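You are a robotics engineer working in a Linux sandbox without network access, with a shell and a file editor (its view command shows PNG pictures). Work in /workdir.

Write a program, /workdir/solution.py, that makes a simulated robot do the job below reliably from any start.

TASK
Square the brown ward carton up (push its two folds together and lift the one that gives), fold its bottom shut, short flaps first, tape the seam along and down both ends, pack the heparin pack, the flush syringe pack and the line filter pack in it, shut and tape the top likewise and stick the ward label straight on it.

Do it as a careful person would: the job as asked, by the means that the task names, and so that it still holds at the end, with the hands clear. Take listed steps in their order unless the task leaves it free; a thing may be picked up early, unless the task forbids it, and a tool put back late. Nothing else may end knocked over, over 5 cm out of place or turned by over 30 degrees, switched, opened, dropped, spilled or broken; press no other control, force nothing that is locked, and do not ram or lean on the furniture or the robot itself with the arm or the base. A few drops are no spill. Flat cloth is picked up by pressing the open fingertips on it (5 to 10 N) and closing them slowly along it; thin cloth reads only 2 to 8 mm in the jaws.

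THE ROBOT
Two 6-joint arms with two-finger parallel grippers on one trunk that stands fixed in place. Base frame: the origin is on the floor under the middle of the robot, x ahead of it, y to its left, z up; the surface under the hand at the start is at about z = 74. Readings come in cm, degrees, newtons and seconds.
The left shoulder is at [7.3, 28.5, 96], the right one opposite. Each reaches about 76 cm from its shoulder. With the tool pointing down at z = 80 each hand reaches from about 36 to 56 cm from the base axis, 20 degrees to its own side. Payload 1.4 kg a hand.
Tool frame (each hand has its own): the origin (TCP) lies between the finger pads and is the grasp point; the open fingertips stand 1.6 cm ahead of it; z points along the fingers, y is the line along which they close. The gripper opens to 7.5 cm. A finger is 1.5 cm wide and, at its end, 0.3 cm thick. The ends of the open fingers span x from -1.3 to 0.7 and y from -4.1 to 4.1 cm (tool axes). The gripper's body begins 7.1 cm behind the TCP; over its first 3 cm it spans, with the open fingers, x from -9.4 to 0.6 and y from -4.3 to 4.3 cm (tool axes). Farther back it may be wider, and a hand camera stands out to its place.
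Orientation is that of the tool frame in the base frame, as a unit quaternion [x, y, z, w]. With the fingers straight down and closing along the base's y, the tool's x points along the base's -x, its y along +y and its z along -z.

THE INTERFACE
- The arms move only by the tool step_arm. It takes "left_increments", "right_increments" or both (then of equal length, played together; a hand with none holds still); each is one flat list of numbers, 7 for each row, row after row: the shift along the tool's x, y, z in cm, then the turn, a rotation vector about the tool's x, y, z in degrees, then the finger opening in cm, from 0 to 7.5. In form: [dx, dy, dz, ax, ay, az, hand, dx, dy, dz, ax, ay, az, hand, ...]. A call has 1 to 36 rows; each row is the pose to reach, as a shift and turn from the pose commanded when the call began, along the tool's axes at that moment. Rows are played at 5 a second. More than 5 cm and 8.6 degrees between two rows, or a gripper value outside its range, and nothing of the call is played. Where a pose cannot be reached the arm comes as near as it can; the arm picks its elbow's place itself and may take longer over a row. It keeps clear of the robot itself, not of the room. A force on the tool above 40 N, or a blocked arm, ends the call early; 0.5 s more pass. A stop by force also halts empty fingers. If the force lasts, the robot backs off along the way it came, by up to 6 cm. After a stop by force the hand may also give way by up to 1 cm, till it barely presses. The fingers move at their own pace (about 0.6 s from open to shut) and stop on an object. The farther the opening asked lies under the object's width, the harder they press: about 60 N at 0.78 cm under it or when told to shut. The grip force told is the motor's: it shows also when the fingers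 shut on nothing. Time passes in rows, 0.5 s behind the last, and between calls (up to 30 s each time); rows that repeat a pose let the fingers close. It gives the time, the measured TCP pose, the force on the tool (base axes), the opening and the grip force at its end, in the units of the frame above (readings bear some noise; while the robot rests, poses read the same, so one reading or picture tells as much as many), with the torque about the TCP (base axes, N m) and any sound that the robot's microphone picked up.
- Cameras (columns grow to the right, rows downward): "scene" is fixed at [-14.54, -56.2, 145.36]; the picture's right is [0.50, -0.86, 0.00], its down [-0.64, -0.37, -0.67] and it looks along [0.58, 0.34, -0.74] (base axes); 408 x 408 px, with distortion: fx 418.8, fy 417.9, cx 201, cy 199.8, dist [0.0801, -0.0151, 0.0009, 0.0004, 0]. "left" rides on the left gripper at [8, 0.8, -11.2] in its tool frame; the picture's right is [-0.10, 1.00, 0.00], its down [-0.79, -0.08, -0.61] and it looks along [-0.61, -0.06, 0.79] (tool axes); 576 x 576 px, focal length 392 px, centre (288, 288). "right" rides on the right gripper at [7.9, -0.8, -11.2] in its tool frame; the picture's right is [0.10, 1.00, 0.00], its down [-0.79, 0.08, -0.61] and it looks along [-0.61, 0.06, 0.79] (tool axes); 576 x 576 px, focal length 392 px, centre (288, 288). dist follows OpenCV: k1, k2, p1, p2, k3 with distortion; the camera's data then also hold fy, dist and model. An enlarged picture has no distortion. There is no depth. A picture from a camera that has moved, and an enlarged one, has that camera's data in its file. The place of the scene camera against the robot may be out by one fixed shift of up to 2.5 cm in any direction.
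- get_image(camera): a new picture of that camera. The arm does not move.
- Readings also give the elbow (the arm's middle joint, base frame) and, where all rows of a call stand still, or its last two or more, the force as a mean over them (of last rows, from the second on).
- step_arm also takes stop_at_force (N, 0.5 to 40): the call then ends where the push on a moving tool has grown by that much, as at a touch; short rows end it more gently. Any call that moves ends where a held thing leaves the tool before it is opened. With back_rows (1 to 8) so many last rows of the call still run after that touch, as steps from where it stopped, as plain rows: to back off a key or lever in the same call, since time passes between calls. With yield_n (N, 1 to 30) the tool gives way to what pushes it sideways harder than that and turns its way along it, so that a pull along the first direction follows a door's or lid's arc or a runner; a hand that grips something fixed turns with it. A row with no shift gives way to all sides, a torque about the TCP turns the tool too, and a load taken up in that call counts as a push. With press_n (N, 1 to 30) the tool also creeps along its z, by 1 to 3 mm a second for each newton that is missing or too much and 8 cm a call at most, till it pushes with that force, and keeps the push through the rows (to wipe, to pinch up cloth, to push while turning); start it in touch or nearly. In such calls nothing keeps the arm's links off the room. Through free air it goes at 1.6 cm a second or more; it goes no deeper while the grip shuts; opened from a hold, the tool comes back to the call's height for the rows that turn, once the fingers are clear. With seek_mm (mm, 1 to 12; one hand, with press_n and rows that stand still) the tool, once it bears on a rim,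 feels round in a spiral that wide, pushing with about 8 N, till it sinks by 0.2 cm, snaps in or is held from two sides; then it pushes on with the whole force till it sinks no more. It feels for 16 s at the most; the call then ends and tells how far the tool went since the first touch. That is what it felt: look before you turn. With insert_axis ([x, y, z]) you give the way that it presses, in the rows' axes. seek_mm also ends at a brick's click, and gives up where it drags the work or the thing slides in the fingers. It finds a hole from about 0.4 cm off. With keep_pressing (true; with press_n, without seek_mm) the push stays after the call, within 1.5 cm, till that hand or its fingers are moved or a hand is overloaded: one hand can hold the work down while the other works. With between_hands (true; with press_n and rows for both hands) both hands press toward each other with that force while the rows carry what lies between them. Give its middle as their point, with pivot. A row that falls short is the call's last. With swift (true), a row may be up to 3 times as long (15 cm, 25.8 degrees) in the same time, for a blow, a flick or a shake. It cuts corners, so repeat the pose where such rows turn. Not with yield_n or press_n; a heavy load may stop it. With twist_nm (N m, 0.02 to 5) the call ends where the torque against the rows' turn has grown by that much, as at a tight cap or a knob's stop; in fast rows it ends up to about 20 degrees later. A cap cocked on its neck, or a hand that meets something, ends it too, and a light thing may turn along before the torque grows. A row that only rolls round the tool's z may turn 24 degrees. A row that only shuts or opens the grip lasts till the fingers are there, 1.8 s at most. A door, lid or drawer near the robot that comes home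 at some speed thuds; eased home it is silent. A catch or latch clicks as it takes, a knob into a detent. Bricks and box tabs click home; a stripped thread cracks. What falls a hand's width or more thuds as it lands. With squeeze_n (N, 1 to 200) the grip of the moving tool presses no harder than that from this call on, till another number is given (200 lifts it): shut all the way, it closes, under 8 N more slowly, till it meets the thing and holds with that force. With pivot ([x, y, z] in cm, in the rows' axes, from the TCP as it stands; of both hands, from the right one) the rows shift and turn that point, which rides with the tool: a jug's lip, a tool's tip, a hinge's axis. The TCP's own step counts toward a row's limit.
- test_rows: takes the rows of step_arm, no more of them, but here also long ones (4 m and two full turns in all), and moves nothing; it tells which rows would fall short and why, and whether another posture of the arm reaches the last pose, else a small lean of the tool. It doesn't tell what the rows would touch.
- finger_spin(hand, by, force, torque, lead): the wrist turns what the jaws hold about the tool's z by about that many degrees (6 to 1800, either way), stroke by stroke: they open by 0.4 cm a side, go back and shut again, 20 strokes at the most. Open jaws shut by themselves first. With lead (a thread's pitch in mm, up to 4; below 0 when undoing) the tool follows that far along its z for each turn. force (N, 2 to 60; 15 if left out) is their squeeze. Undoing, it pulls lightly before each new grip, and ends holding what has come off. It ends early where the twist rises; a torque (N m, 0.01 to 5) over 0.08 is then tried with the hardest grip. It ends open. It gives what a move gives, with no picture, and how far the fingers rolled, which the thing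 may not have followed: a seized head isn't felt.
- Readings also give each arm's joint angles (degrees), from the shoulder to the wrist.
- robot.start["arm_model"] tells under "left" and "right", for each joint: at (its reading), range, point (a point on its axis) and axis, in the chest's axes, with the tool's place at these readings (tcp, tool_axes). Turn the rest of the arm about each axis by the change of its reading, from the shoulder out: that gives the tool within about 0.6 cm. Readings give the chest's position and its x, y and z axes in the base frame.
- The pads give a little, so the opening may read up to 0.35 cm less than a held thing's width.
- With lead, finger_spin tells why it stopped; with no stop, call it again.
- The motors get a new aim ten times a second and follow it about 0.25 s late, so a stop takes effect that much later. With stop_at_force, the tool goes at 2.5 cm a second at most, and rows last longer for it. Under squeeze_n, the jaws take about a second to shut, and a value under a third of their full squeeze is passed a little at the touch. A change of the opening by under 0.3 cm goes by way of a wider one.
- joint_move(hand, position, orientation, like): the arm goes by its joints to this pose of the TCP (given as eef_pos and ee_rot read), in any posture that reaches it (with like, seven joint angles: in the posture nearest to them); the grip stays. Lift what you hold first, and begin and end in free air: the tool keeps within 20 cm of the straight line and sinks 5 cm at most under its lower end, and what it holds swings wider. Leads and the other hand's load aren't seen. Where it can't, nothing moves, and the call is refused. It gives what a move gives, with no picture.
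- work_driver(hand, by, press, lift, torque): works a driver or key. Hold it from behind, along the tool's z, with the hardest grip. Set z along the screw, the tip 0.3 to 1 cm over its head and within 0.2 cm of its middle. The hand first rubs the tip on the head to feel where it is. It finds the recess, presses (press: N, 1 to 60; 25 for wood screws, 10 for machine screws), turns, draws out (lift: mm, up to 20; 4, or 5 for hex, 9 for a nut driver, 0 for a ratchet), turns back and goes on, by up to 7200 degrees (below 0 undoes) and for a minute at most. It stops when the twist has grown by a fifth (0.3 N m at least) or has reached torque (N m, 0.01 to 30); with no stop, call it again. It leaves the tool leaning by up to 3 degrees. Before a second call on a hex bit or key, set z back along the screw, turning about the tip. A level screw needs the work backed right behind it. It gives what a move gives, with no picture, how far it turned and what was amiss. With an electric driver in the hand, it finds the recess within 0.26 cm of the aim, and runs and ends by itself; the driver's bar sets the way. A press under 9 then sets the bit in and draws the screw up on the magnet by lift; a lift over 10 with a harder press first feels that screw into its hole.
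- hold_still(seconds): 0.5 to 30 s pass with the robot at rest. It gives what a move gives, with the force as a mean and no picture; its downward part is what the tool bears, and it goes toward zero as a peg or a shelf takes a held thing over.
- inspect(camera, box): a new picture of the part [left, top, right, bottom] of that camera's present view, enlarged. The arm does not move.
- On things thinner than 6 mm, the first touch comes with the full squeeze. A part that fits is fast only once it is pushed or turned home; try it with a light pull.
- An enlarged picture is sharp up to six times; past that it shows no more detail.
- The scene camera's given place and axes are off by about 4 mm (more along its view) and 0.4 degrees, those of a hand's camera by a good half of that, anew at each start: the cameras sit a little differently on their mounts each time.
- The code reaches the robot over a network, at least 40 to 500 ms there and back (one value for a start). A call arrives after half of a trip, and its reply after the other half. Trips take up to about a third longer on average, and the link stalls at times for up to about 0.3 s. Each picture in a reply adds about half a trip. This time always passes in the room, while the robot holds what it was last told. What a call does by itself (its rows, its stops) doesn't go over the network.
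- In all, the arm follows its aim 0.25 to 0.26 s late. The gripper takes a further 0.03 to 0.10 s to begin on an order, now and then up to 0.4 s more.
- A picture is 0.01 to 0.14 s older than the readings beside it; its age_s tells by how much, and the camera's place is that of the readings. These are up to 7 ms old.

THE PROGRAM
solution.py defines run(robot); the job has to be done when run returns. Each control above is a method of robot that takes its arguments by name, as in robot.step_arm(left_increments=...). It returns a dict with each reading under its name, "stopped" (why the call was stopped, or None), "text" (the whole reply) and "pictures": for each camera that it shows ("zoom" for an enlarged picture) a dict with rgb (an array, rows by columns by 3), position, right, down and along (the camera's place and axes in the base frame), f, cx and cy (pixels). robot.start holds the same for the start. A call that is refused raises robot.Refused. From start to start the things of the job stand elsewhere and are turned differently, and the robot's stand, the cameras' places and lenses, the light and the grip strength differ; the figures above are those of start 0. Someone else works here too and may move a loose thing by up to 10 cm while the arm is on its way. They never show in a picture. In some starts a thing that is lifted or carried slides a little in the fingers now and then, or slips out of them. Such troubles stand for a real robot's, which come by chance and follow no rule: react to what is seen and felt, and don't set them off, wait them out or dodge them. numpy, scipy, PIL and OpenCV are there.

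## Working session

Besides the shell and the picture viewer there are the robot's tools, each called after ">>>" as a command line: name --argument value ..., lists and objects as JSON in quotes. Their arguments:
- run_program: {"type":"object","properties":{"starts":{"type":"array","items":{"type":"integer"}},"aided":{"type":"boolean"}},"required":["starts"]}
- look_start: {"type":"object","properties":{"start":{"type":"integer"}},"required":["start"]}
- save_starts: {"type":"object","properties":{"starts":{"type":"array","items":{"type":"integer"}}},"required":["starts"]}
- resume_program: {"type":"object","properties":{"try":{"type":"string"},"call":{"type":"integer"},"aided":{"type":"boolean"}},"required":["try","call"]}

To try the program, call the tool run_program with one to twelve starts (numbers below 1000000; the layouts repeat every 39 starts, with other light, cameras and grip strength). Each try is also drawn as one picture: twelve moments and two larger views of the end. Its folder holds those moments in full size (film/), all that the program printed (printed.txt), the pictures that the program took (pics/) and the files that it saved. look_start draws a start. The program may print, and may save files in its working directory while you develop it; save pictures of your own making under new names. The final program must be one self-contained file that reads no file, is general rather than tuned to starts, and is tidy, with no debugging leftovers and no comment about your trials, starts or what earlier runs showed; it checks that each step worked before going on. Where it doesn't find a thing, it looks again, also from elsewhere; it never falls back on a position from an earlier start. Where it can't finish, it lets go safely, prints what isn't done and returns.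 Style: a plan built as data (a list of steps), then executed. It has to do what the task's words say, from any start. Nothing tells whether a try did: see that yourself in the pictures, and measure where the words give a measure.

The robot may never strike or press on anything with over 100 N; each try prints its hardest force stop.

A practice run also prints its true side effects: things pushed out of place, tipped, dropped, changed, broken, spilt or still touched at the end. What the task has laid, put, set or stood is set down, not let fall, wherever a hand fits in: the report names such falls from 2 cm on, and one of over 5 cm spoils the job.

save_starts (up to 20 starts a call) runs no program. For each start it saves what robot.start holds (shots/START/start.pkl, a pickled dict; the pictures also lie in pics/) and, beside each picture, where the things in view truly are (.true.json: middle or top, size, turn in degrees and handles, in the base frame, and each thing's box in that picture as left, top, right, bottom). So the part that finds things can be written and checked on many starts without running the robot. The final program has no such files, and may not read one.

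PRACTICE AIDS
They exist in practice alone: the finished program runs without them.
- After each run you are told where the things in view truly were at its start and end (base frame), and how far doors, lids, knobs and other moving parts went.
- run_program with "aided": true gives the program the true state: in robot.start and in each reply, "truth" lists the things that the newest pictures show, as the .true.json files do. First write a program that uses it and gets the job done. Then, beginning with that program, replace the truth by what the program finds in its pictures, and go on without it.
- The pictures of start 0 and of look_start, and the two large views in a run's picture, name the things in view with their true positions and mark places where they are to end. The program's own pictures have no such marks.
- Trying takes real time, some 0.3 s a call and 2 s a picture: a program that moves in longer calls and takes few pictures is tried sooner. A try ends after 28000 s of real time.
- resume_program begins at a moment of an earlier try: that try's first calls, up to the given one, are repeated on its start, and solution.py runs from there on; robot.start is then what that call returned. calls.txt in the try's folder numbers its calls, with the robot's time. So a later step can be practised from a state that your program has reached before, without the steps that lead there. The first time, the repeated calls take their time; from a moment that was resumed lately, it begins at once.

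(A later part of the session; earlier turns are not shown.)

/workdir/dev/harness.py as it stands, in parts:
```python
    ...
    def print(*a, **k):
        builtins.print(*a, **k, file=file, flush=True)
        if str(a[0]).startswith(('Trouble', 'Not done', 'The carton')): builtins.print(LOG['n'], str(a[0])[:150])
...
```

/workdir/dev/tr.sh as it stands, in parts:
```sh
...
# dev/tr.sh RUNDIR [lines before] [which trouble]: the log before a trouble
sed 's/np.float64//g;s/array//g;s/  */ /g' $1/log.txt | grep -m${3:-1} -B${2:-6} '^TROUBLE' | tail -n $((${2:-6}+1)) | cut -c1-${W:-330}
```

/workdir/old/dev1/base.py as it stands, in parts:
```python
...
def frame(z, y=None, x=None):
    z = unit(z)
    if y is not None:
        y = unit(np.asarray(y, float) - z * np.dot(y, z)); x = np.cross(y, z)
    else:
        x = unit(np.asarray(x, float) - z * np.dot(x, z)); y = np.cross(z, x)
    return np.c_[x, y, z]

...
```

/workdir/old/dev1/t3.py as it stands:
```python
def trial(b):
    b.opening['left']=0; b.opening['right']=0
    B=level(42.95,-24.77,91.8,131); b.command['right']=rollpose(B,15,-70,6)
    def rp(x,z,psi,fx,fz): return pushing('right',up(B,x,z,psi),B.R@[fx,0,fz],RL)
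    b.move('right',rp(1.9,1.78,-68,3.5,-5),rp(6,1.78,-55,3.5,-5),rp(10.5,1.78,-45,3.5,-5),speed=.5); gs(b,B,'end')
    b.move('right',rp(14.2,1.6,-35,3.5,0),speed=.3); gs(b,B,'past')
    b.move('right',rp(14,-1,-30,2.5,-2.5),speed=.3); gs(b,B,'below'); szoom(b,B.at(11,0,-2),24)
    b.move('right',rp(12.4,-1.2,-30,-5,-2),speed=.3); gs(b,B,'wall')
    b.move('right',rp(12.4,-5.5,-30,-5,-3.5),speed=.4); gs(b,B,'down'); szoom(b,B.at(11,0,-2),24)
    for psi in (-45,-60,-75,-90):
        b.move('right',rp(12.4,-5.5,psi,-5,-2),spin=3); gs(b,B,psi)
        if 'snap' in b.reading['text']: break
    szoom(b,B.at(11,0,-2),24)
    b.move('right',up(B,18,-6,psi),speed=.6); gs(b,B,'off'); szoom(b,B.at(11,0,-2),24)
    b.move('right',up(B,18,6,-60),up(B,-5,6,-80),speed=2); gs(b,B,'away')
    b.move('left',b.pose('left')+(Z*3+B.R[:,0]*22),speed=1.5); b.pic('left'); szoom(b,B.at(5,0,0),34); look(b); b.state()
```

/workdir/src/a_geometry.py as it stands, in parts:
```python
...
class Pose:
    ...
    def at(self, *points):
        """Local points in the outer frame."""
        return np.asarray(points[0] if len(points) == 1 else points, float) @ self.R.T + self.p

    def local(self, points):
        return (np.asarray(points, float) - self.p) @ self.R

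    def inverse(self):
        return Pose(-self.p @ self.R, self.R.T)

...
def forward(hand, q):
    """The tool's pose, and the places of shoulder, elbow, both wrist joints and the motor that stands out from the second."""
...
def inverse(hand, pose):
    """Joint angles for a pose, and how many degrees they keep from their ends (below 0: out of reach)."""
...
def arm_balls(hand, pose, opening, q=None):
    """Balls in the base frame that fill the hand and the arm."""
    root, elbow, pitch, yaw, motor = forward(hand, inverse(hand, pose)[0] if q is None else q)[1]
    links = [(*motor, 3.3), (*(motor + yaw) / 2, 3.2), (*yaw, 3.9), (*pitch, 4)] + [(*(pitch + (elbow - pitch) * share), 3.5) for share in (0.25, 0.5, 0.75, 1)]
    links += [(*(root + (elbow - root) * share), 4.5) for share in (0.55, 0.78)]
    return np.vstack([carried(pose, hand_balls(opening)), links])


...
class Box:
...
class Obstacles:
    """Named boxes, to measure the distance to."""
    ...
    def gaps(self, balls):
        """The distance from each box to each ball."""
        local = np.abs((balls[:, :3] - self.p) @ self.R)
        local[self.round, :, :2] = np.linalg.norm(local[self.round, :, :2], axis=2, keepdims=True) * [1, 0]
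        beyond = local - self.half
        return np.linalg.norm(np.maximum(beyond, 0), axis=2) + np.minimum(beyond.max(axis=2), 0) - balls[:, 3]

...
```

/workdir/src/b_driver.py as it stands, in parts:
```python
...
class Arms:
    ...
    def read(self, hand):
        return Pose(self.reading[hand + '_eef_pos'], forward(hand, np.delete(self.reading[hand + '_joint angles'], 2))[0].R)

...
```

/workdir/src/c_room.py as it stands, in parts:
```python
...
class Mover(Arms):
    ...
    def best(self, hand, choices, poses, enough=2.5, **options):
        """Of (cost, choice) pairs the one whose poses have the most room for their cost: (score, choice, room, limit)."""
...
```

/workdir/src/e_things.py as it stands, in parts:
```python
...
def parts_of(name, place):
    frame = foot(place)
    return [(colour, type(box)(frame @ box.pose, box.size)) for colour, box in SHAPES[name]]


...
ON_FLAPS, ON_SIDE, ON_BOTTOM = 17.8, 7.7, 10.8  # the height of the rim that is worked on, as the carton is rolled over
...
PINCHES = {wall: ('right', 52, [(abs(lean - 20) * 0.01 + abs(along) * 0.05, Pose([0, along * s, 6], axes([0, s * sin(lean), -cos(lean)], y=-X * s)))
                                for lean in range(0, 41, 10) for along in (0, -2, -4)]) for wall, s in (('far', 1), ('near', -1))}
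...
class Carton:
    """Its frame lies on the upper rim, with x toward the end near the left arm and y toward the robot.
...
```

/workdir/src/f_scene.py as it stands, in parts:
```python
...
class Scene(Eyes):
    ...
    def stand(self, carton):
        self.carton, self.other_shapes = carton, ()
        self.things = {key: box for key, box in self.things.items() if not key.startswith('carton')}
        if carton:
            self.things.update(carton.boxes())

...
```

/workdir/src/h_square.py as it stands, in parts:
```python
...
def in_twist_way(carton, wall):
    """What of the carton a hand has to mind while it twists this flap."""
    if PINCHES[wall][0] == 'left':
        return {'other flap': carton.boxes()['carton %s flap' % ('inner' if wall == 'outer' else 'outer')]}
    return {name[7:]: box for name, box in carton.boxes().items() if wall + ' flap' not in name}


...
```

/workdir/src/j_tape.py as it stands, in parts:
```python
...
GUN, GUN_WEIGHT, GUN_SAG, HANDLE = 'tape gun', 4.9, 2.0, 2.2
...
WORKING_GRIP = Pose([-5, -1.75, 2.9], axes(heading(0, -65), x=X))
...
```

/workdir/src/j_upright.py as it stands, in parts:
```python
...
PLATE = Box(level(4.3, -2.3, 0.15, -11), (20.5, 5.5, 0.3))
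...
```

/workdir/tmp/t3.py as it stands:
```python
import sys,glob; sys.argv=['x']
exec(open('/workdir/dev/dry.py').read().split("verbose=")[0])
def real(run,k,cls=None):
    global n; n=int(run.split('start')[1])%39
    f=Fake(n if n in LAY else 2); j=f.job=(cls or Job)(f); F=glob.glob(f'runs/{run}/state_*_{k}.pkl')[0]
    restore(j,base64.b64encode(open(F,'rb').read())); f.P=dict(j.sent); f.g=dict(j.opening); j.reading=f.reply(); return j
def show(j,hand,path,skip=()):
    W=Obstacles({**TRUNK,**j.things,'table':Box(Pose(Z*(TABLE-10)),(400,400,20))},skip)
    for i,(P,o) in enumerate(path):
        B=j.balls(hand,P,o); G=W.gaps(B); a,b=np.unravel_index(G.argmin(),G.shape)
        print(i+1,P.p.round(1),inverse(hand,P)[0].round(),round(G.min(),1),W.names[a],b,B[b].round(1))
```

```bash
cd /workdir; sed -n '755,790p' runs/096_start60/calls.txt | cut -c1-200; ls runs/096_start60/pics | tail -130 | head -40 | tr '\n' ' '; grep -n "PINCHES\|def twisting\|def in_twist_way" -A7 src/h_square.py | head -70
```

```text
755 1452.0 s step_arm
756 1453.8 s step_arm
757 1454.0 s get_image
758 1462.1 s step_arm
759 1464.7 s step_arm
760 1464.9 s get_image
761 1467.4 s step_arm
762 1469.0 s step_arm
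763 1470.3 s step_arm
764 1472.5 s step_arm
765 1472.7 s get_image
766 1474.7 s step_arm
767 1474.9 s get_image
768 1478.8 s step_arm
769 1481.1 s step_arm
770 1482.2 s step_arm
771 1483.7 s step_arm
772 1485.5 s step_arm
773 1487.2 s step_arm
774 1488.5 s step_arm
775 1490.9 s step_arm
776 1491.1 s get_image
777 1494.4 s step_arm
778 1494.6 s get_image
779 1497.5 s step_arm
780 1499.6 s step_arm
781 1500.5 s step_arm
782 1501.4 s step_arm
783 1503.0 s step_arm
784 1504.9 s step_arm
785 1505.1 s get_image
786 1513.1 s step_arm
787 1515.8 s step_arm
788 1516.0 s get_image
789 1518.3 s step_arm
790 1520.0 s step_arm
646_right.json 646_right.png 658_left.json 658_left.png 682_right.json 682_right.png 687_right.json 687_right.png 698_left.json 698_left.png 722_right.json 722_right.png 733_scene.json 733_scene.png 735_left.json 735_left.png 737_right.json 737_right.png 744_scene.json 744_scene.png 747_scene.json 747_scene.png 752_left.json 752_left.png 754_right.json 754_right.png 763_left.json 763_left.png 765_right.json 765_right.png 772_scene.json 772_scene.png 775_scene.json 775_scene.png 780_left.json 780_left.png 782_right.json 782_right.png 792_left.json 792_left.png 43:def twisting(carton, wall, last, grip):
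44-    """A hand's way onto a flap, and round its hinge with it."""
45-    return [carton.flap(wall) @ grip @ Pose(Z * -6)] + [carton.flap(wall, fold) @ grip for fold in np.linspace(carton.folds[wall], last, 5)]
46-
47-
48:def in_twist_way(carton, wall):
49-    """What of the carton a hand has to mind while it twists this flap."""
50:    if PINCHES[wall][0] == 'left':
51-        return {'other flap': carton.boxes()['carton %s flap' % ('inner' if wall == 'outer' else 'outer')]}
52-    return {name[7:]: box for name, box in carton.boxes().items() if wall + ' flap' not in name}
53-
54-
55-class Squarer(Slider):
56-    flap_raised = False
57-
--
63:        hand, last, grips = PINCHES[wall]
64-        return self.best(hand, grips, partial(twisting, carton, wall, last), opening=0.5, skip=('pack', 'carton', 'gun', 'arm'),
65-                         extra=in_twist_way(carton, wall), enough=1.5)[2]
66-
67-    def choose_sites(self):
68-        """Where the carton is to stand for taping, and where for being turned over and packed: in good reach and clear of what stays."""
69-        fixed, gun = Obstacles(self.things, ('pack', 'flat carton', 'gun')), Obstacles({key: self.things[key] for key in self.things if 'gun' in key})
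70-
```

View /workdir/runs/096_start60/film.png

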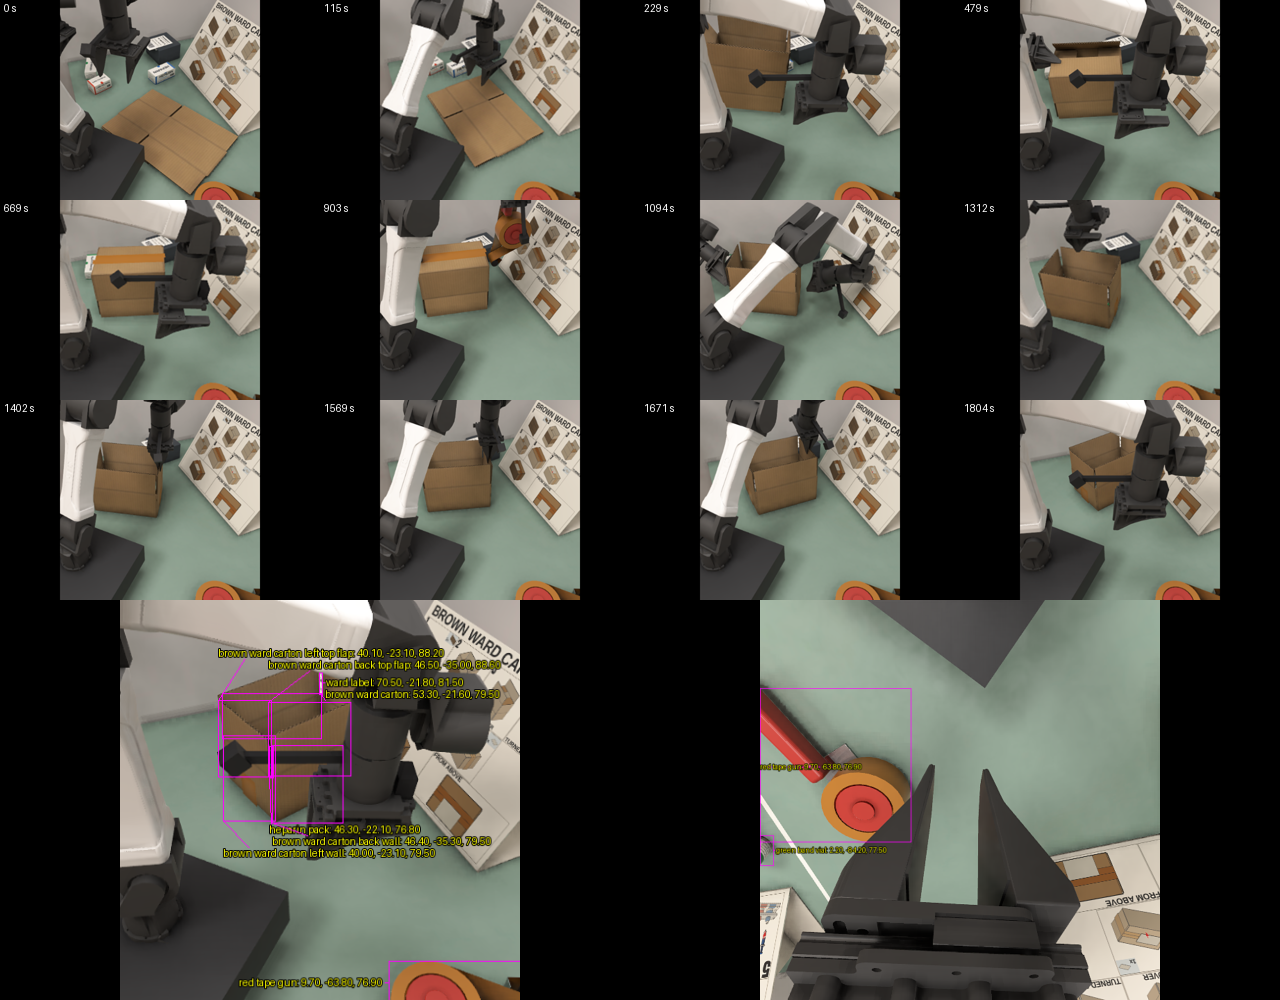

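```bash
cd /workdir; sed -n 1,42p src/h_square.py; sed -n 55,135p src/h_square.py; grep -n "def arm_balls" -B32 -A22 src/a_geometry.py
```

```text
# ---------------------------------------------------------------- making room, and squaring the carton up

BODY = Box(Pose(Z * 2), (25, 19, 4)).balls()
FOOTPRINT = np.vstack([BODY, [(x, 9.5 * cos(a), 12.5 + 9.5 * sin(a), 3) for x in (-9, -3, 3, 9) for a in range(0, 360, 30)]])
WORK_ROOM = np.array([(-16, 0, 8, 4), (-18, 0, 15, 6), (-18, 0, 22, 6), (17, 0, 7, 4), (20, 0, 13, 6)], float)
TURN_ROOM = np.array([(-17, 0, 11, 5), (-24, 7, 14, 7), (20, 0, 13, 6)], float)
DWELL = 24  # rows for which a fold is held, so that it springs back less
LOWER_TIP = np.array([-0.3, -OPEN / 2, 1.6])
HOOK = axes(heading(-98, -48), x=heading(-8))


def hooking(flat, y, z):
    """The open left hand with its lower fingertip at the short bottom flap of the flat carton."""
    return flat @ placing(np.array([7, y, z]), HOOK, LOWER_TIP)


def on_flap(bend):
    """The left hand on that flap, seen from the flap's wall: x along the wall from its crease, y toward the flap, z outward."""
    return Pose([3.5, 5.3, 0], turn(X * bend)) @ Pose([0, 6.5, 0], axes(heading(-98), x=X))


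ALOFT = placing(np.array([44, -6, 107.0]), turn(Z * 50) @ turn(X * 10), on_flap(25).p)


def rolled(angle):
    return ALOFT @ Pose(ZERO, turn(Y * angle)) @ on_flap(np.interp(angle, (0, 90), (25, 12)))


def standing(site):
    """The left hand on the flap of the carton that stands at this site."""
    return site @ Pose([11, -7.5, 12.6], np.column_stack([Y, Z, X])) @ on_flap(26)


def lifting(flat, pinch):
    """The left hand's way up with the flap: it tips the flat carton, draws it from under the robot's crossbar and raises it."""
    tipped = pinch.turned(flat.R[:, 1] * -14, flat.at(X * -18.5))
    drawn = tipped + flat.R[:, 0] * np.clip((19 - flat.at(-18.5, 12.6, 0)[0]) / cos(flat.yaw), 0, 12)
    return [tipped, drawn, (drawn + Z * 7).toward(rolled(0), 0.1)]


class Squarer(Slider):
    flap_raised = False

    def packs_near(self, balls, margin=1.0):
        packs = [name for name in PACKS if name in self.places]
        return [name for name in packs if Obstacles({name: self.things[name + ' 0']}).nearest(balls)[0] < margin]

    def twist_room(self, carton, wall):
        hand, last, grips = PINCHES[wall]
        return self.best(hand, grips, partial(twisting, carton, wall, last), opening=0.5, skip=('pack', 'carton', 'gun', 'arm'),
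                         extra=in_twist_way(carton, wall), enough=1.5)[2]

    def choose_sites(self):
        """Where the carton is to stand for taping, and where for being turned over and packed: in good reach and clear of what stays."""
        fixed, gun = Obstacles(self.things, ('pack', 'flat carton', 'gun')), Obstacles({key: self.things[key] for key in self.things if 'gun' in key})

        def cost(place, body, ends, farthest):
            frame = foot(place)
            body, ends = carried(frame, body), carried(frame, ends)
            room = min(fixed.nearest(body)[0] - 1, fixed.nearest(ends)[0], gun.nearest(body)[0] - 1, self.desk.margin(body[:, :3]).min() + 2)
            left, right = np.hypot(*(frame.at(X * 11) - shoulder('left'))[:2]), np.hypot(*(frame.p - shoulder('right'))[:2])
            return (max(0, 2 - room) * 2 + max(0, left - farthest) * 0.8 + max(0, 34 - right) * 0.8 + max(0, right - 38) * 0.6
                    + len(self.packs_near(body)) * 0.15)

        def for_taping(place):
            return cost(place, BODY, WORK_ROOM, 53.5) + np.hypot(place[0] - 41, place[1] + 24) * 0.1 + abs(place[2] - 124) * 0.15

        def for_turning(place):
            return cost(place, FOOTPRINT, TURN_ROOM, 57) + np.hypot(*(place - self.site)[:2]) * 0.1 + abs(place[2] - 108) * 0.05

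        def for_twisting(place):
            return for_turning(place) + max(0, 1.4 - self.twist_room(Carton([*place, 0, 0, 0, 0, 0], ON_BOTTOM), 'outer')) * 3

        spots = list(product(np.arange(32, 49, 1.5), np.arange(-36, -5, 1.5)))
        self.site = min((np.r_[spot, yaw] for spot in spots for yaw in (120, 124, 128)), key=for_taping)
        self.turn_site = min(sorted((np.r_[spot, yaw] for spot in spots for yaw in (90, 96, 102, 108, 114)), key=for_turning)[:80], key=for_twisting)
        print('   sites', self.site, self.turn_site, round(for_taping(self.site), 1), round(for_turning(self.turn_site), 1), round(for_twisting(self.turn_site), 1))  #dev

    def claim(self):
        """Balls that fill what the carton needs at its sites."""
        return np.vstack([carried(foot(self.site), BODY), carried(foot(self.turn_site), np.vstack([FOOTPRINT, TURN_ROOM]))])

    def hook_keys(self, flat):
        return [hooking(flat, 14.1, 1), hooking(flat, 8.2, 3.5), hooking(flat, 16, 7), hooking(flat, 16.5, 8.5)]

    def choose_bench(self, chosen):
        """Where the flat carton has to lie for the left hand to get at its flap: where it is, else as chosen before, else anew."""
        here = self.places['flat carton']
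        gauge = self.gauge('left', OPEN, ('pack', 'flat carton', 'table', 'arm'))

        def hand_room(flat, floor):
            room = gauge(self.hook_keys(flat), floor)[0]
            return min(room, gauge(lifting(flat, hooking(flat, 8.2, 3.5) @ Pose(Y * -3.6)))[0] + 1) if room > floor else room

        least = 1 + 0.3 * self.setbacks
        if hand_room(foot(here), least) > least:
            return here
        if chosen is not None and np.hypot(*(chosen - here)[:2]) > 3:
            return chosen
        fixed, best = Obstacles(self.things, ('pack', 'flat carton')), (np.inf, None)
        for shift in sorted(product(range(-10, 19, 2), range(-20, 21, 2), range(-64, 33, 8)), key=lambda s: np.hypot(s[0], s[1]) + abs(s[2]) * 0.4):
            cost, flat = (np.hypot(*shift[:2]) + abs(shift[2]) * 0.4) * 0.1, foot(here + shift)
            if cost > best[0]:
                break
            room = min(hand_room(flat, least + 0.1), self.desk.margin(flat.p) - 8)
            if room > least + 0.1:
                balls = carried(flat, BALLS['flat carton'])
                room = min(room, fixed.nearest(balls)[0] + 1)
                best = min(best, (cost + max(0, 2.2 - room) * 2 + 0.5 * len(self.packs_near(balls)), tuple(here + shift)))
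        if best[1] is None:
            raise Trouble('there is no place to square the carton')
        return np.array(best[1])

    def make_room(self):
        self.choose_sites()
        chosen = None
        for _ in range(7):
            chosen = self.choose_bench(chosen)
            here, bench = foot(self.places['flat carton']), foot(chosen)
            frames = [here.toward(bench, share) for share in np.linspace(0, 1, 12)]
            moving = max(here.gap(bench)) > 0.1
153-    q = np.array([-s * azimuth, lean, bend + 13.76, pitch - lean - bend + 76.24, 90 + s * yaw, -s * bearing(R[1:, 1])])
154-    return q, min((q - LIMITS[:, 0]).min(), (LIMITS[:, 1] - q).min(), 8 * (upper + fore - span))
155-
156-
157-def jacobian(hand, q):
158-    """Shift and turn of the tool for one degree of each joint."""
159-    here = forward(hand, q)[0]
160-    moved = [forward(hand, q + step)[0] for step in np.eye(6) * 0.05]
161-    return np.array([np.r_[m.p - here.p, turn_vector(m.R @ here.R.T)] for m in moved]).T / 0.05
162-
163-
164-def pushing(hand, pose, force, at=TIP, twist=ZERO):
165-    """The pose to command so that the soft arm, standing at 'pose', pushes with this force at a point of the tool."""
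166-    q = inverse(hand, pose)[0]
167-    torque = jacobian(hand, q).T @ np.r_[np.asarray(force) * 0.573, cross(pose.R @ at, force) * 0.01 + twist]
168-    return forward(hand, q + np.degrees(torque / STIFFNESS))[0]
169-
170-
171-@lru_cache(64)
172-def hand_balls(opening):
173-    """Balls (x, y, z, radius) in the tool frame that fill fingers, gripper and camera."""
174-    finger = [(-0.3, 0.15, 1.4, 0.2), (0.2, 0.3, 0, 0.4), (-1.2, 0.3, 0, 0.4), (0.1, 0.5, -2.7, 0.5), (-3, 0.6, -1.8, 0.6),
175-              (-5.2, 0.5, -3.2, 0.5), (-3, 1, -4, 1), (0, 0.6, -5.6, 0.6), (-8.8, 0.6, -6, 0.6), (-4.4, 1.1, -5.6, 1.2)]
176-    balls = [(x, s * (opening / 2 + y), z, r) for x, y, z, r in finger for s in (1, -1)]
177-    balls += [(x, y, -8.6, 1.6) for x in (-7.9, -4.4, -0.9) for y in (-2.8, 0, 2.8)]
178-    return np.array(balls + [(-4.4, 0, -12.5, 3.3), (2, 0, -11.8, 1.2), (5, 0, -11.8, 1.2), (8.7, 0, -12, 2)])
179-
180-
181-def carried(pose, balls):
182-    return np.column_stack([pose.at(balls[:, :3]), balls[:, 3]])
183-
184-
185:def arm_balls(hand, pose, opening, q=None):
186-    """Balls in the base frame that fill the hand and the arm."""
187-    root, elbow, pitch, yaw, motor = forward(hand, inverse(hand, pose)[0] if q is None else q)[1]
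188-    links = [(*motor, 3.3), (*(motor + yaw) / 2, 3.2), (*yaw, 3.9), (*pitch, 4)] + [(*(pitch + (elbow - pitch) * share), 3.5) for share in (0.25, 0.5, 0.75, 1)]
189-    links += [(*(root + (elbow - root) * share), 4.5) for share in (0.55, 0.78)]
190-    return np.vstack([carried(pose, hand_balls(opening)), links])
191-
192-
193-def between(one, other):
194-    return (cdist(one[:, :3], other[:, :3]) - one[:, None, 3] - other[None, :, 3]).min()
195-
196-
197-CUBE = np.array([[x, y, z] for x in (-0.5, 0.5) for y in (-0.5, 0.5) for z in (-0.5, 0.5)])
198-
199-
200-class Box:
201-    def __init__(self, pose, size):
202-        self.pose, self.size = pose, np.array(size, float)
203-
204-    def corners(self):
205-        return self.pose.at(CUBE * self.size)
206-
207-    def hides(self, eye, points):
```

```bash
cd /workdir; grep -n "^PINCHES" -B16 -A8 src/*.py; grep -h "! gap" runs/09[2-6]_*/log.txt | awk '{print $3,$4,$5}' | sort | uniq -c | sort -k2 -n | tail -20; cat > tmp/t31.py <<'E'
exec(open('tmp/t3.py').read())
j=real('096_start60',12)
c=Carton([41.2,-22.4,113.2,1.2,0.4,3.8,0.7,-1.3],ON_BOTTOM); j.stand(c)
for wall in ('inner','outer'):
    hand,usual,grips=PINCHES[wall]
    keys = partial(twisting, c, wall, -16)
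    s,grip,room,lim=j.best(hand, grips, keys, opening=0.5, skip=('carton',), extra=in_twist_way(c, wall), enough=1.5)
    print(wall,hand,grip.p,grip.R.round(2),room,lim)
    for P in keys(grip): print(c.frame.local(P.p).round(1), (c.frame.R.T@P.R).round(2).T.tolist())
E
python3 tmp/t31.py
```

```text
src/e_things.py-151-        yaws, scores = np.arange(-24, 25, 3) + self.yaw, []
src/e_things.py-152-        for yaw in yaws:
src/e_things.py-153-            x, y, _ = np.moveaxis(spots @ turn(Z * yaw), 2, 0)
src/e_things.py-154-            kernel = np.where(abs(y) < 21, np.sign(x) * (abs(x) < 3), -1.0 * ((x > 0) & (x < 5) & (abs(y) < 25)))
src/e_things.py-155-            scores.append(cv2.filter2D(whiteness, -1, kernel / np.abs(kernel).sum()) * possible)
src/e_things.py-156-        k, i, j = np.unravel_index(np.argmax(scores), np.shape(scores))
src/e_things.py-157-        return Box(level(*GRID[i, j], yaws[k]) @ Pose(ZERO, turn(Y * 20)) @ Pose([7.2, 0, 10]), (16, 43, 37))
src/e_things.py-158-
src/e_things.py-159-
src/e_things.py-160-# ---------------------------------------------------------------- the carton once it stands
src/e_things.py-161-
src/e_things.py-162-WALLS = {'near': (0, 11, 15, 0), 'inner': (90, 7.5, 22, 0.4), 'far': (180, 11, 15, 0), 'outer': (270, 7.5, 22, 0.4)}
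src/e_things.py-163-FLAP, CARD = 7.5, 0.35
src/e_things.py-164-ON_FLAPS, ON_SIDE, ON_BOTTOM = 17.8, 7.7, 10.8  # the height of the rim that is worked on, as the carton is rolled over
src/e_things.py-165-ROLLS = {ON_FLAPS: 0, ON_SIDE: 90, ON_BOTTOM: 180}
src/e_things.py-166-# For each flap: the hand that twists it in, how far, and its grips in the flap's frame with their costs.
src/e_things.py:167:PINCHES = {wall: ('right', 52, [(abs(lean - 20) * 0.01 + abs(along) * 0.05, Pose([0, along * s, 6], axes([0, s * sin(lean), -cos(lean)], y=-X * s)))
src/e_things.py-168-                                for lean in range(0, 41, 10) for along in (0, -2, -4)]) for wall, s in (('far', 1), ('near', -1))}
src/e_things.py:169:PINCHES.update({wall: ('left', 79, [(abs(pitch - 10) * 0.02 + (along - 9.3) * 0.2 + (5.8 - up) * 0.15,
src/e_things.py-170-                                     Pose([0, -along * s, up], turn(Z * -90 * s) @ pointing(180, pitch)))
src/e_things.py-171-                                    for pitch in range(0, 31, 5) for along in (9.3, 9.8) for up in (5.8, 5)]) for wall, s in (('inner', 1), ('outer', -1))})
src/e_things.py-172-
src/e_things.py-173-
src/e_things.py-174-class Carton:
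src/e_things.py-175-    """Its frame lies on the upper rim, with x toward the end near the left arm and y toward the robot.
src/e_things.py-176-
src/e_things.py-177-    The values are x, y, yaw, how far it is out of square, and how far the four upper flaps are folded in."""
      1 -0.1 0 36
      1 0.1 0 36
      1 1.0 12 33
      1 1.0 8 33
      1 1.1 33 33
      1 1.2 12 33
      1 2.2 37 37
     19 5.6 10 38
inner left [ 0.  -9.3  5.8] [[-0.   -1.    0.  ]
 [-0.17  0.    0.98]
 [-0.98  0.   -0.17]] 3.649640173450294 crossbar
[15.1  7.   7.2] [[0.17, 0.07, -0.98], [-0.0, -1.0, -0.07], [-0.98, 0.01, -0.17]]
[9.1 7.1 6.2] [[0.17, 0.07, -0.98], [-0.0, -1.0, -0.07], [-0.98, 0.01, -0.17]]
[9.1 7.6 6.2] [[0.17, -0.02, -0.98], [-0.0, -1.0, 0.02], [-0.98, -0.0, -0.17]]
[9.1 8.1 6.2] [[0.17, -0.1, -0.98], [-0.0, -0.99, 0.11], [-0.98, -0.02, -0.17]]
[9.1 8.6 6.1] [[0.17, -0.19, -0.97], [-0.0, -0.98, 0.19], [-0.98, -0.03, -0.17]]
[9.1 9.1 6. ] [[0.17, -0.27, -0.95], [-0.0, -0.96, 0.28], [-0.98, -0.05, -0.17]]
outer left [0.  9.3 5.8] [[ 0.    1.   -0.  ]
 [ 0.17 -0.   -0.98]
 [-0.98  0.   -0.17]] 4.466172792068297 left base
[15.4 -7.7  7.2] [[0.17, 0.02, -0.98], [-0.0, -1.0, -0.02], [-0.98, 0.0, -0.17]]
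[ 9.5 -7.6  6.2] [[0.17, 0.02, -0.98], [-0.0, -1.0, -0.02], [-0.98, 0.0, -0.17]]
[ 9.5 -8.   6.2] [[0.17, 0.09, -0.98], [-0.0, -1.0, -0.09], [-0.98, 0.02, -0.17]]
[ 9.5 -8.4  6.1] [[0.17, 0.15, -0.97], [-0.0, -0.99, -0.15], [-0.98, 0.03, -0.17]]
[ 9.5 -8.7  6.1] [[0.17, 0.21, -0.96], [-0.0, -0.98, -0.21], [-0.98, 0.04, -0.17]]
[ 9.5 -9.1  6. ] [[0.17, 0.27, -0.95], [-0.0, -0.96, -0.28], [-0.98, 0.05, -0.17]]
```

```bash
cd /workdir; grep -h "   hold \[" runs/09[346]_*/log.txt | grep -e "-5.7" | sed 's/.*hold//; s/np.float64//' | awk '{print}' | cut -c1-90 | sed -E 's/([0-9]\.[0-9])[0-9]+/\1/g' | sort | uniq -c | sort -rn | head -40; grep -n "SHAPES" -A8 src/e_things.py | head -40; cat > tmp/t32.py <<'E'
exec(open('tmp/t3.py').read())
R=forward('right',np.array([75.2,-16.7,126.5,9.7,149.2,-22.3]))[0]; L=forward('left',np.array([42.9,53.5,52.8,27.7,42.3,-38.0]))[0]
G=R@WORKING_GRIP.inverse()
B=arm_balls('left',L,0)
for k,(c,b) in enumerate(parts_of(GUN,G)+[('p',Box(G@PLATE.pose,PLATE.size))]):
    g=Obstacles({'a':b}).gaps(B)[0]; print(k,c,g.min().round(1),g.argmin())
print(R.p,L.p,B[33:].round(1)); print(arm_balls('right',R,2.2)[[10,16,17,29,32,33,34,35,36]].round(1), G.at(-15.3,-1.75,2.9))
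E
python3 tmp/t32.py
```

```text
     17  [ 3.  -5.7  0.6] [-0.7  0.2 -0.6] ((1.7), 'arm')
      7  [ 3.  -5.7  0.6] [-0.7  0.3  -0.6] ((1.8), 'carton outer wall')
      7  [ 3.  -5.7  0.6] [-0.7  0.2 -0.6] ((1.8), 'carton outer wall')
      5  [ 3.  -5.7  0.6] [-0.7  0.2 -0.6] ((1.5), 'arm')
      3  [ 3.  -5.7  0.6] [-0.7  0.2 -0.6] ((1.8), 'arm')
      3  [ 3.  -5.7  0.6] [-0.7   0.3  -0.6] ((1.8), 'carton outer wall')
      2  [ 3.  -5.7  0.6] [-0.7  0.2 -0.6] ((1.6), 'arm')
      2  [ 3.  -5.7  0.6] [-0.7   0.3 -0.6] ((1.8), 'carton outer wall')
      2  [ 3.  -5.7  0.6] [-0.6  0.5 -0.5 ] ((1.3), 'arm')
      1  [ 6.  -5.7  0.6] [-0.7  0.4  -0.5 ] ((1.4), 'carton outer wall')
      1  [ 6.  -5.7  0.6] [-0.7  0.3 -0.5 ] ((1.2), 'arm')
      1  [ 6.  -5.7  0.6] [-0.7  0.2 -0.6] ((1.6), 'arm')
      1  [ 6.  -5.7  0.6] [-0.7  0.2 -0.6] ((1.3), 'arm')
      1  [ 3.  -5.7  0.6] [-0.7  0.4 -0.5 ] ((1.4), 'arm')
      1  [ 3.  -5.7  0.6] [-0.7  0.2 -0.6] ((1.4), 'arm')
      1  [ 3.  -5.7  0.6] [-0.6  0.3 -0.6] ((1.6), 'arm')
      1  [ 3.  -5.7  0.6] [-0.6  0.3 -0.6] ((1.5), 'arm')
      1  [ 3.  -5.7  0.6] [-0.6  0.3 -0.6] ((1.4), 'arm')
7:SHAPES = {
8-    'flat carton': [('card', Box(Pose([0, 0, 0.2]), (36.7, 25.3, 0.3))),
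9-                    ('card', Box(Pose([-7.45, 0, 1.1]), (21.8, 25.3, 0.3))),
10-                    ('card', Box(Pose([10.95, 0, 0.85], turn(Y * 2)), (14.8, 25.3, 0.3)))],
11-    'tape gun': [('red', Box(Pose([-9.5, -1.75, 2.9]), (11.6, 2.2, 3.0))),
12-                 ('dark', Drum(Pose([14.15, -5, 2.9]), (2.4, 2.4, 5.2))),
13-                 ('tape', Box(level(11.0, -1.5, 2.9, -58), (6.6, 0.1, 4.8))),
14-                 ('tape', Drum(Pose(HUB - Z * 2.5), (10.5, 10.5, 4.8))),
15-                 ('red', Drum(Pose(HUB), (7, 7, 0.1)))],
--
19:BALLS = {name: np.vstack([box.balls() for _, box in parts]) for name, parts in SHAPES.items()}
20-MARKS = {'flat carton': ('card', 0.8), 'tape gun': ('red', HUB[2]), 'ward label': ('dark', 5),
21-         **{name: (colour, size[2] - 0.7) for name, (colour, size) in PACKS.items()}}
22-
23-
24-def foot(place):
25-    """The frame of a thing that lies at this (x, y, yaw), or has this pose."""
26-    return place if isinstance(place, Pose) else level(place[0], place[1], TABLE, place[2])
27-
--
31:    return [(colour, type(box)(frame @ box.pose, box.size)) for colour, box in SHAPES[name]]
32-
33-
34-class Cover:
35-    """Scores how well parts cover the pixels of their colours."""
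36-
37-    def __init__(self, views, colours, scale=4, screens=()):
38-        self.views, self.colours, self.scale = views, list(colours), scale
39-        self.evidence = [[view.evidence(colour, scale, screens) for colour in self.colours] for view in views]
--
78:    cover = Cover(views, {colour for colour, _ in SHAPES[name]}, 2 if name in PACKS else 4, screens)
79-
80-    def placed(values):
81-        return np.r_[values[:2] - turn(Z * values[2])[:2, :2] @ anchor, values[2]]
82-
83-    def score(values):
84-        return cover.sums(parts_of(name, placed(values)))[0]
85-
86-    period = 360 if name in ('tape gun', 'ward label') else 180
0 red 4.0 38
1 dark 5.3 26
2 tape 3.0 23
3 tape 2.0 20
4 red 7.2 20
5 p 3.3 26
[ 28.33  -4.77 107.96] [ 43.43 -19.08  93.78] [[ 48.9  -9.9 110.5   3.3]
 [ 47.2  -8.2 108.    3.2]
 [ 45.4  -6.6 105.4   3.9]
 [ 41.5  -3.  110.6   4. ]
 [ 36.9   1.3 110.9   3.5]
 [ 32.2   5.6 111.1   3.5]
 [ 27.6   9.9 111.4   3.5]
 [ 23.   14.2 111.7   3.5]
 [ 16.   20.7 104.6   4.5]
 [ 19.6  17.4 108.2   4.5]]
[[ 24.8  -0.5 111.    0.5]
 [ 22.1   1.7 113.9   0.6]
 [ 23.2  -0.3 116.4   0.6]
 [ 16.5  -4.  113.9   3.3]
 [ 17.  -14.  105.4   2. ]
 [ 13.5  -1.6 121.1   3.3]
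 [ 13.1  -3.3 118.    3.2]
 [ 12.6  -4.9 115.    3.9]
 [ 11.  -11.1 118.6   4. ]] [ 24.22   1.45 115.08]
```

```bash
cd /workdir; for s in 56 74 38; do echo "=== $s"; grep -v "head pan" runs/096_start$s/log.txt | grep -B7 -A2 "^Trouble" | grep -v "heard: rip\|^--" | cut -c1-330; done
```

```text
=== 56
== 4 fold_long_flaps #256 127s cpu 66 
#260 carried l[32.3, -7.8, 86.9] r[45.1, -26.1, 86.9] b[45.2, -12.8, 86.9] [32.2, -21.1, 86.9] -55.0 90 bbf=46 fbf=45 ftf=1 lbf=91 lw=87 rbf=91 rtf=1 rw=87
   carton [ 39.7 -16.4 125.9  -2.8  86.5  43.   87.7  45.8] 214 0.93 ('miss', array([1. , 0.5, 0.9]), 'bbf=46 fbf=45 lbf=91 lw=87 rbf=91 rw=87')
   stage [ 42. -38.  -9.] [ 42. -39. -10.] [ 54. -33.  80.]
   take tape gun -0.03
   take tape gun -0.01
  ! 289 ['the left forearm leant on something, up to 21 N']
Trouble while trying to tape the bottom: stopped in row 11 (left hand): the arm was blocked (forearm on something outside); the commanded pose is now the measured one
TROUBLE 289 Trouble ['tape:2053', 'fetch_gun:1954', 'check_gun:1923', 'watch:857', 'travel:596', 'play:377']
  ! 295 ['right hand out of reach, approached as far as the arm can: row 4 (row 4: joint 4 at its end (1 is at the shoulder); short by 1.8 cm and 0.0 degrees)']
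Trouble while freeing the hands: right hand out of reach, approached as far as the arm can: row 4 (row 4: joint 4 at its end (1 is at the shoulder); short by 1.8 cm and 0.0 degrees)
TROUBLE 295 Trouble ['free_hands:2668', 'lay:1835', 'move:412', 'play:377']
Trouble while freeing the hands: the right hand does not reach that far
TROUBLE 296 Trouble ['free_hands:2665', 'back_off:2654', 'insist:275', 'move:412', 'play:365', 'rows:351', 'for_motors:338']
   carton [ 39.8 -16.4 126.   -2.6  85.1  42.7  87.1  45.8] 222 0.91 ('miss', array([1.1, 0.6, 1.1]), 'bbf=46 fbf=45 lbf=91 lw=87 rbf=91 rw=87')
=== 74
 12.3,-3.5: -1.0 0.0 0.1 rip;  ! 703 ['heard: snap, rip']
 12.3,-4.6: -1.0 0.1 -0.0 snap rip; 12.3,-4.7: -0.9 -0.0 -0.0;#705 down l[33.5, -12.7, 79.5] r[46.1, -31.2, 79.5] b[33.5, -26.4, 79.5] [46.1, -17.6, 79.5] -56.0 90 btf=90 ftf=90 ltf=90 lw=89 rtf=90 rw=89
 13.2,-4.8: -0.1 -0.3 -0.7; 13.5,-4.8: -0.0 0.1 -1.2; 15.3,-4.8: 0.4 0.1 -1.4; 18,-5.5: 0.6 -0.3 -1.3; 20.5,-6: 0.8 -0.6 -1.1;  ! 711 ['heard: snap']
 23,-6.5: 0.7 -0.2 -1.0 snap;   take tape gun -0.01
   gun in hand [-0.3  -0.1  -0.25 -0.38  0.    0.  ] [-0.2  -0.    0.02 -0.    0.7   0.02] [0.39 0.37 0.39 1.4  1.41 1.4 ] 35 0.81 [ 0.01 -0.02  0.06] ('miss', array([-0.4, -0. ,  0.4]), 90)
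Trouble while trying to tape the top: stopped in row 17 (left hand): the force on the tool passed its limit at 44 N (the readings are from after the stop); the commanded pose is now the measured one
TROUBLE 736 Trouble ['tape:2054', 'run_gun:2013', 'shut_flaps:1968', 'play:377']
   carton [ 40.  -22.5 124.1   0.7  85.2  86.5  83.8  85.9] 281 0.99 ('miss', array([-0.2, -0.1, -0.5]), 'btf=90 ftf=90 ltf=90 lw=89 rtf=90 rw=89')
   stage [  1. -55. -27.] [  1. -55. -27.] [  7. -61. -27.]
   take tape gun 0.0
   take tape gun 0.0
   gun in hand [ 0.   -0.1  -0.5  -1.12  0.   -0.38] [ 0.11 -0.02 -0.12 -0.34  2.07 -0.04] [0.43 0.38 0.42 1.2  1.47 1.42] 32 0.74 [0.04 0.1  0.07] ('miss', array([-0.5, -0. ,  0.3]), 91)
#783 shut [13.54  0.02 -3.26] l[33.8, -13.2, 79.5] r[46.5, -31.6, 79.5] b[33.9, -26.9, 79.5] [46.4, -18.0, 79.5] -55.0 90 btf=90 ftf=90 ltf=90 lw=89 rtf=90 rw=89
Trouble while trying to tape the top: the long flaps do not shut
TROUBLE 783 Trouble ['tape:2054', 'run_gun:2013', 'shut_flaps:1971']
Trouble while freeing the hands: stopped in row 1 (right hand): the force on the tool passed its limit at 40 N (the readings are from after the stop); the commanded pose is now the measured one
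TROUBLE 789 Trouble ['free_hands:2668', 'lay:1832', 'grip:415', 'play:377']
   carton [ 40.  -22.6 124.2   0.5  84.9  86.4  82.7  85.5] 278 0.99 ('miss', array([-0.1, -0.2, -0.4]), 'btf=90 ftf=90 ltf=90 lw=89 rtf=90 rw=89')
 23,-6.5: 1.2 -0.1 0.2 snap;   carton [ 40.9 -24.  124.6   0.2  90.   90.   90.   90. ] 298 0.98 ('miss', array([-0.1, -0.2, -0.5]), 'btf=90 ftf=90 ltf=90 lw=89 rtf=90 rw=89')
   carton [ 40.8 -23.8 124.    0.3  90.   90.   90.   90. ] 119 0.96 ('miss', array([-0.2, -0. , -1.2]), 'btf=90 ftf=90 ltf=90 lw=89 rtf=90 rw=89')
   tape ##################### ##############.....
== 14 tape #870 838s cpu 111 
   carton [ 40.9 -24.1 124.7   0.3  90.   90.   90.   90. ] 295 0.98 ('miss', array([-0.1, -0.3, -0.5]), 'btf=90 ftf=90 ltf=90 lw=89 rtf=90 rw=89')
   label way left (-40, 15, -90) (-40, 15, -90) [ 0.  -2.8  0.6] 90.0 0.7 1.2
  ! 878 ['the left forearm leant on something, up to 10 N']
Trouble while trying to stick the label on: stopped in row 13 (left hand): the arm was blocked; the commanded pose is now the measured one
TROUBLE 878 Trouble ['stick_label:2603', 'peel_label:2507', 'arrive:599', 'travel:596', 'play:377']
  ! 879 ['the left forearm leant on something, up to 10 N']
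=== 38
 12.3,-4.6: 0.4 0.0 0.0 rip; 12.3,-4.7: 0.5 -0.1 -0.1;#324 down l[34.9, -15.4, 86.9] r[47.5, -33.9, 86.9] [34.7, -28.9, 86.9] -56.0 90 bbf=90 fbf=90 ftf=1 lbf=91 lw=89 rbf=91 rtf=1 rw=89
 13.2,-4.8: 1.0 -0.3 -0.4; 13.5,-4.8: 1.0 0.1 -0.5; 15.3,-4.8: 1.2 0.1 -0.5; 18,-5.5: 1.1 -0.1 -0.4; 20.5,-6: 0.9 -0.2 -0.4;  ! 330 ['heard: snap']
 23,-6.5: 0.9 -0.2 -0.5 snap;  ! 338 ["right hand out of reach, approached as far as the arm can: row 1 (row 1: the arm can't take that pose from this posture; short by 0.0 cm and 3.0 degrees)"]
Trouble while trying to tape the bottom: right hand out of reach, approached as far as the arm can: row 1 (row 1: the arm can't take that pose from this posture; short by 0.0 cm and 3.0 degrees)
TROUBLE 338 Trouble ['tape:2054', 'run_gun:2026', 'lay:1832', 'grip:415', 'play:377']
   carton [ 41.2 -24.  124.5  -2.7  83.7  86.3  86.4  88. ] 262 0.99 ('miss', array([0. , 0.7, 0.4]), 'bbf=90 fbf=90 lbf=90 lw=89 rbf=90 rw=89')
```

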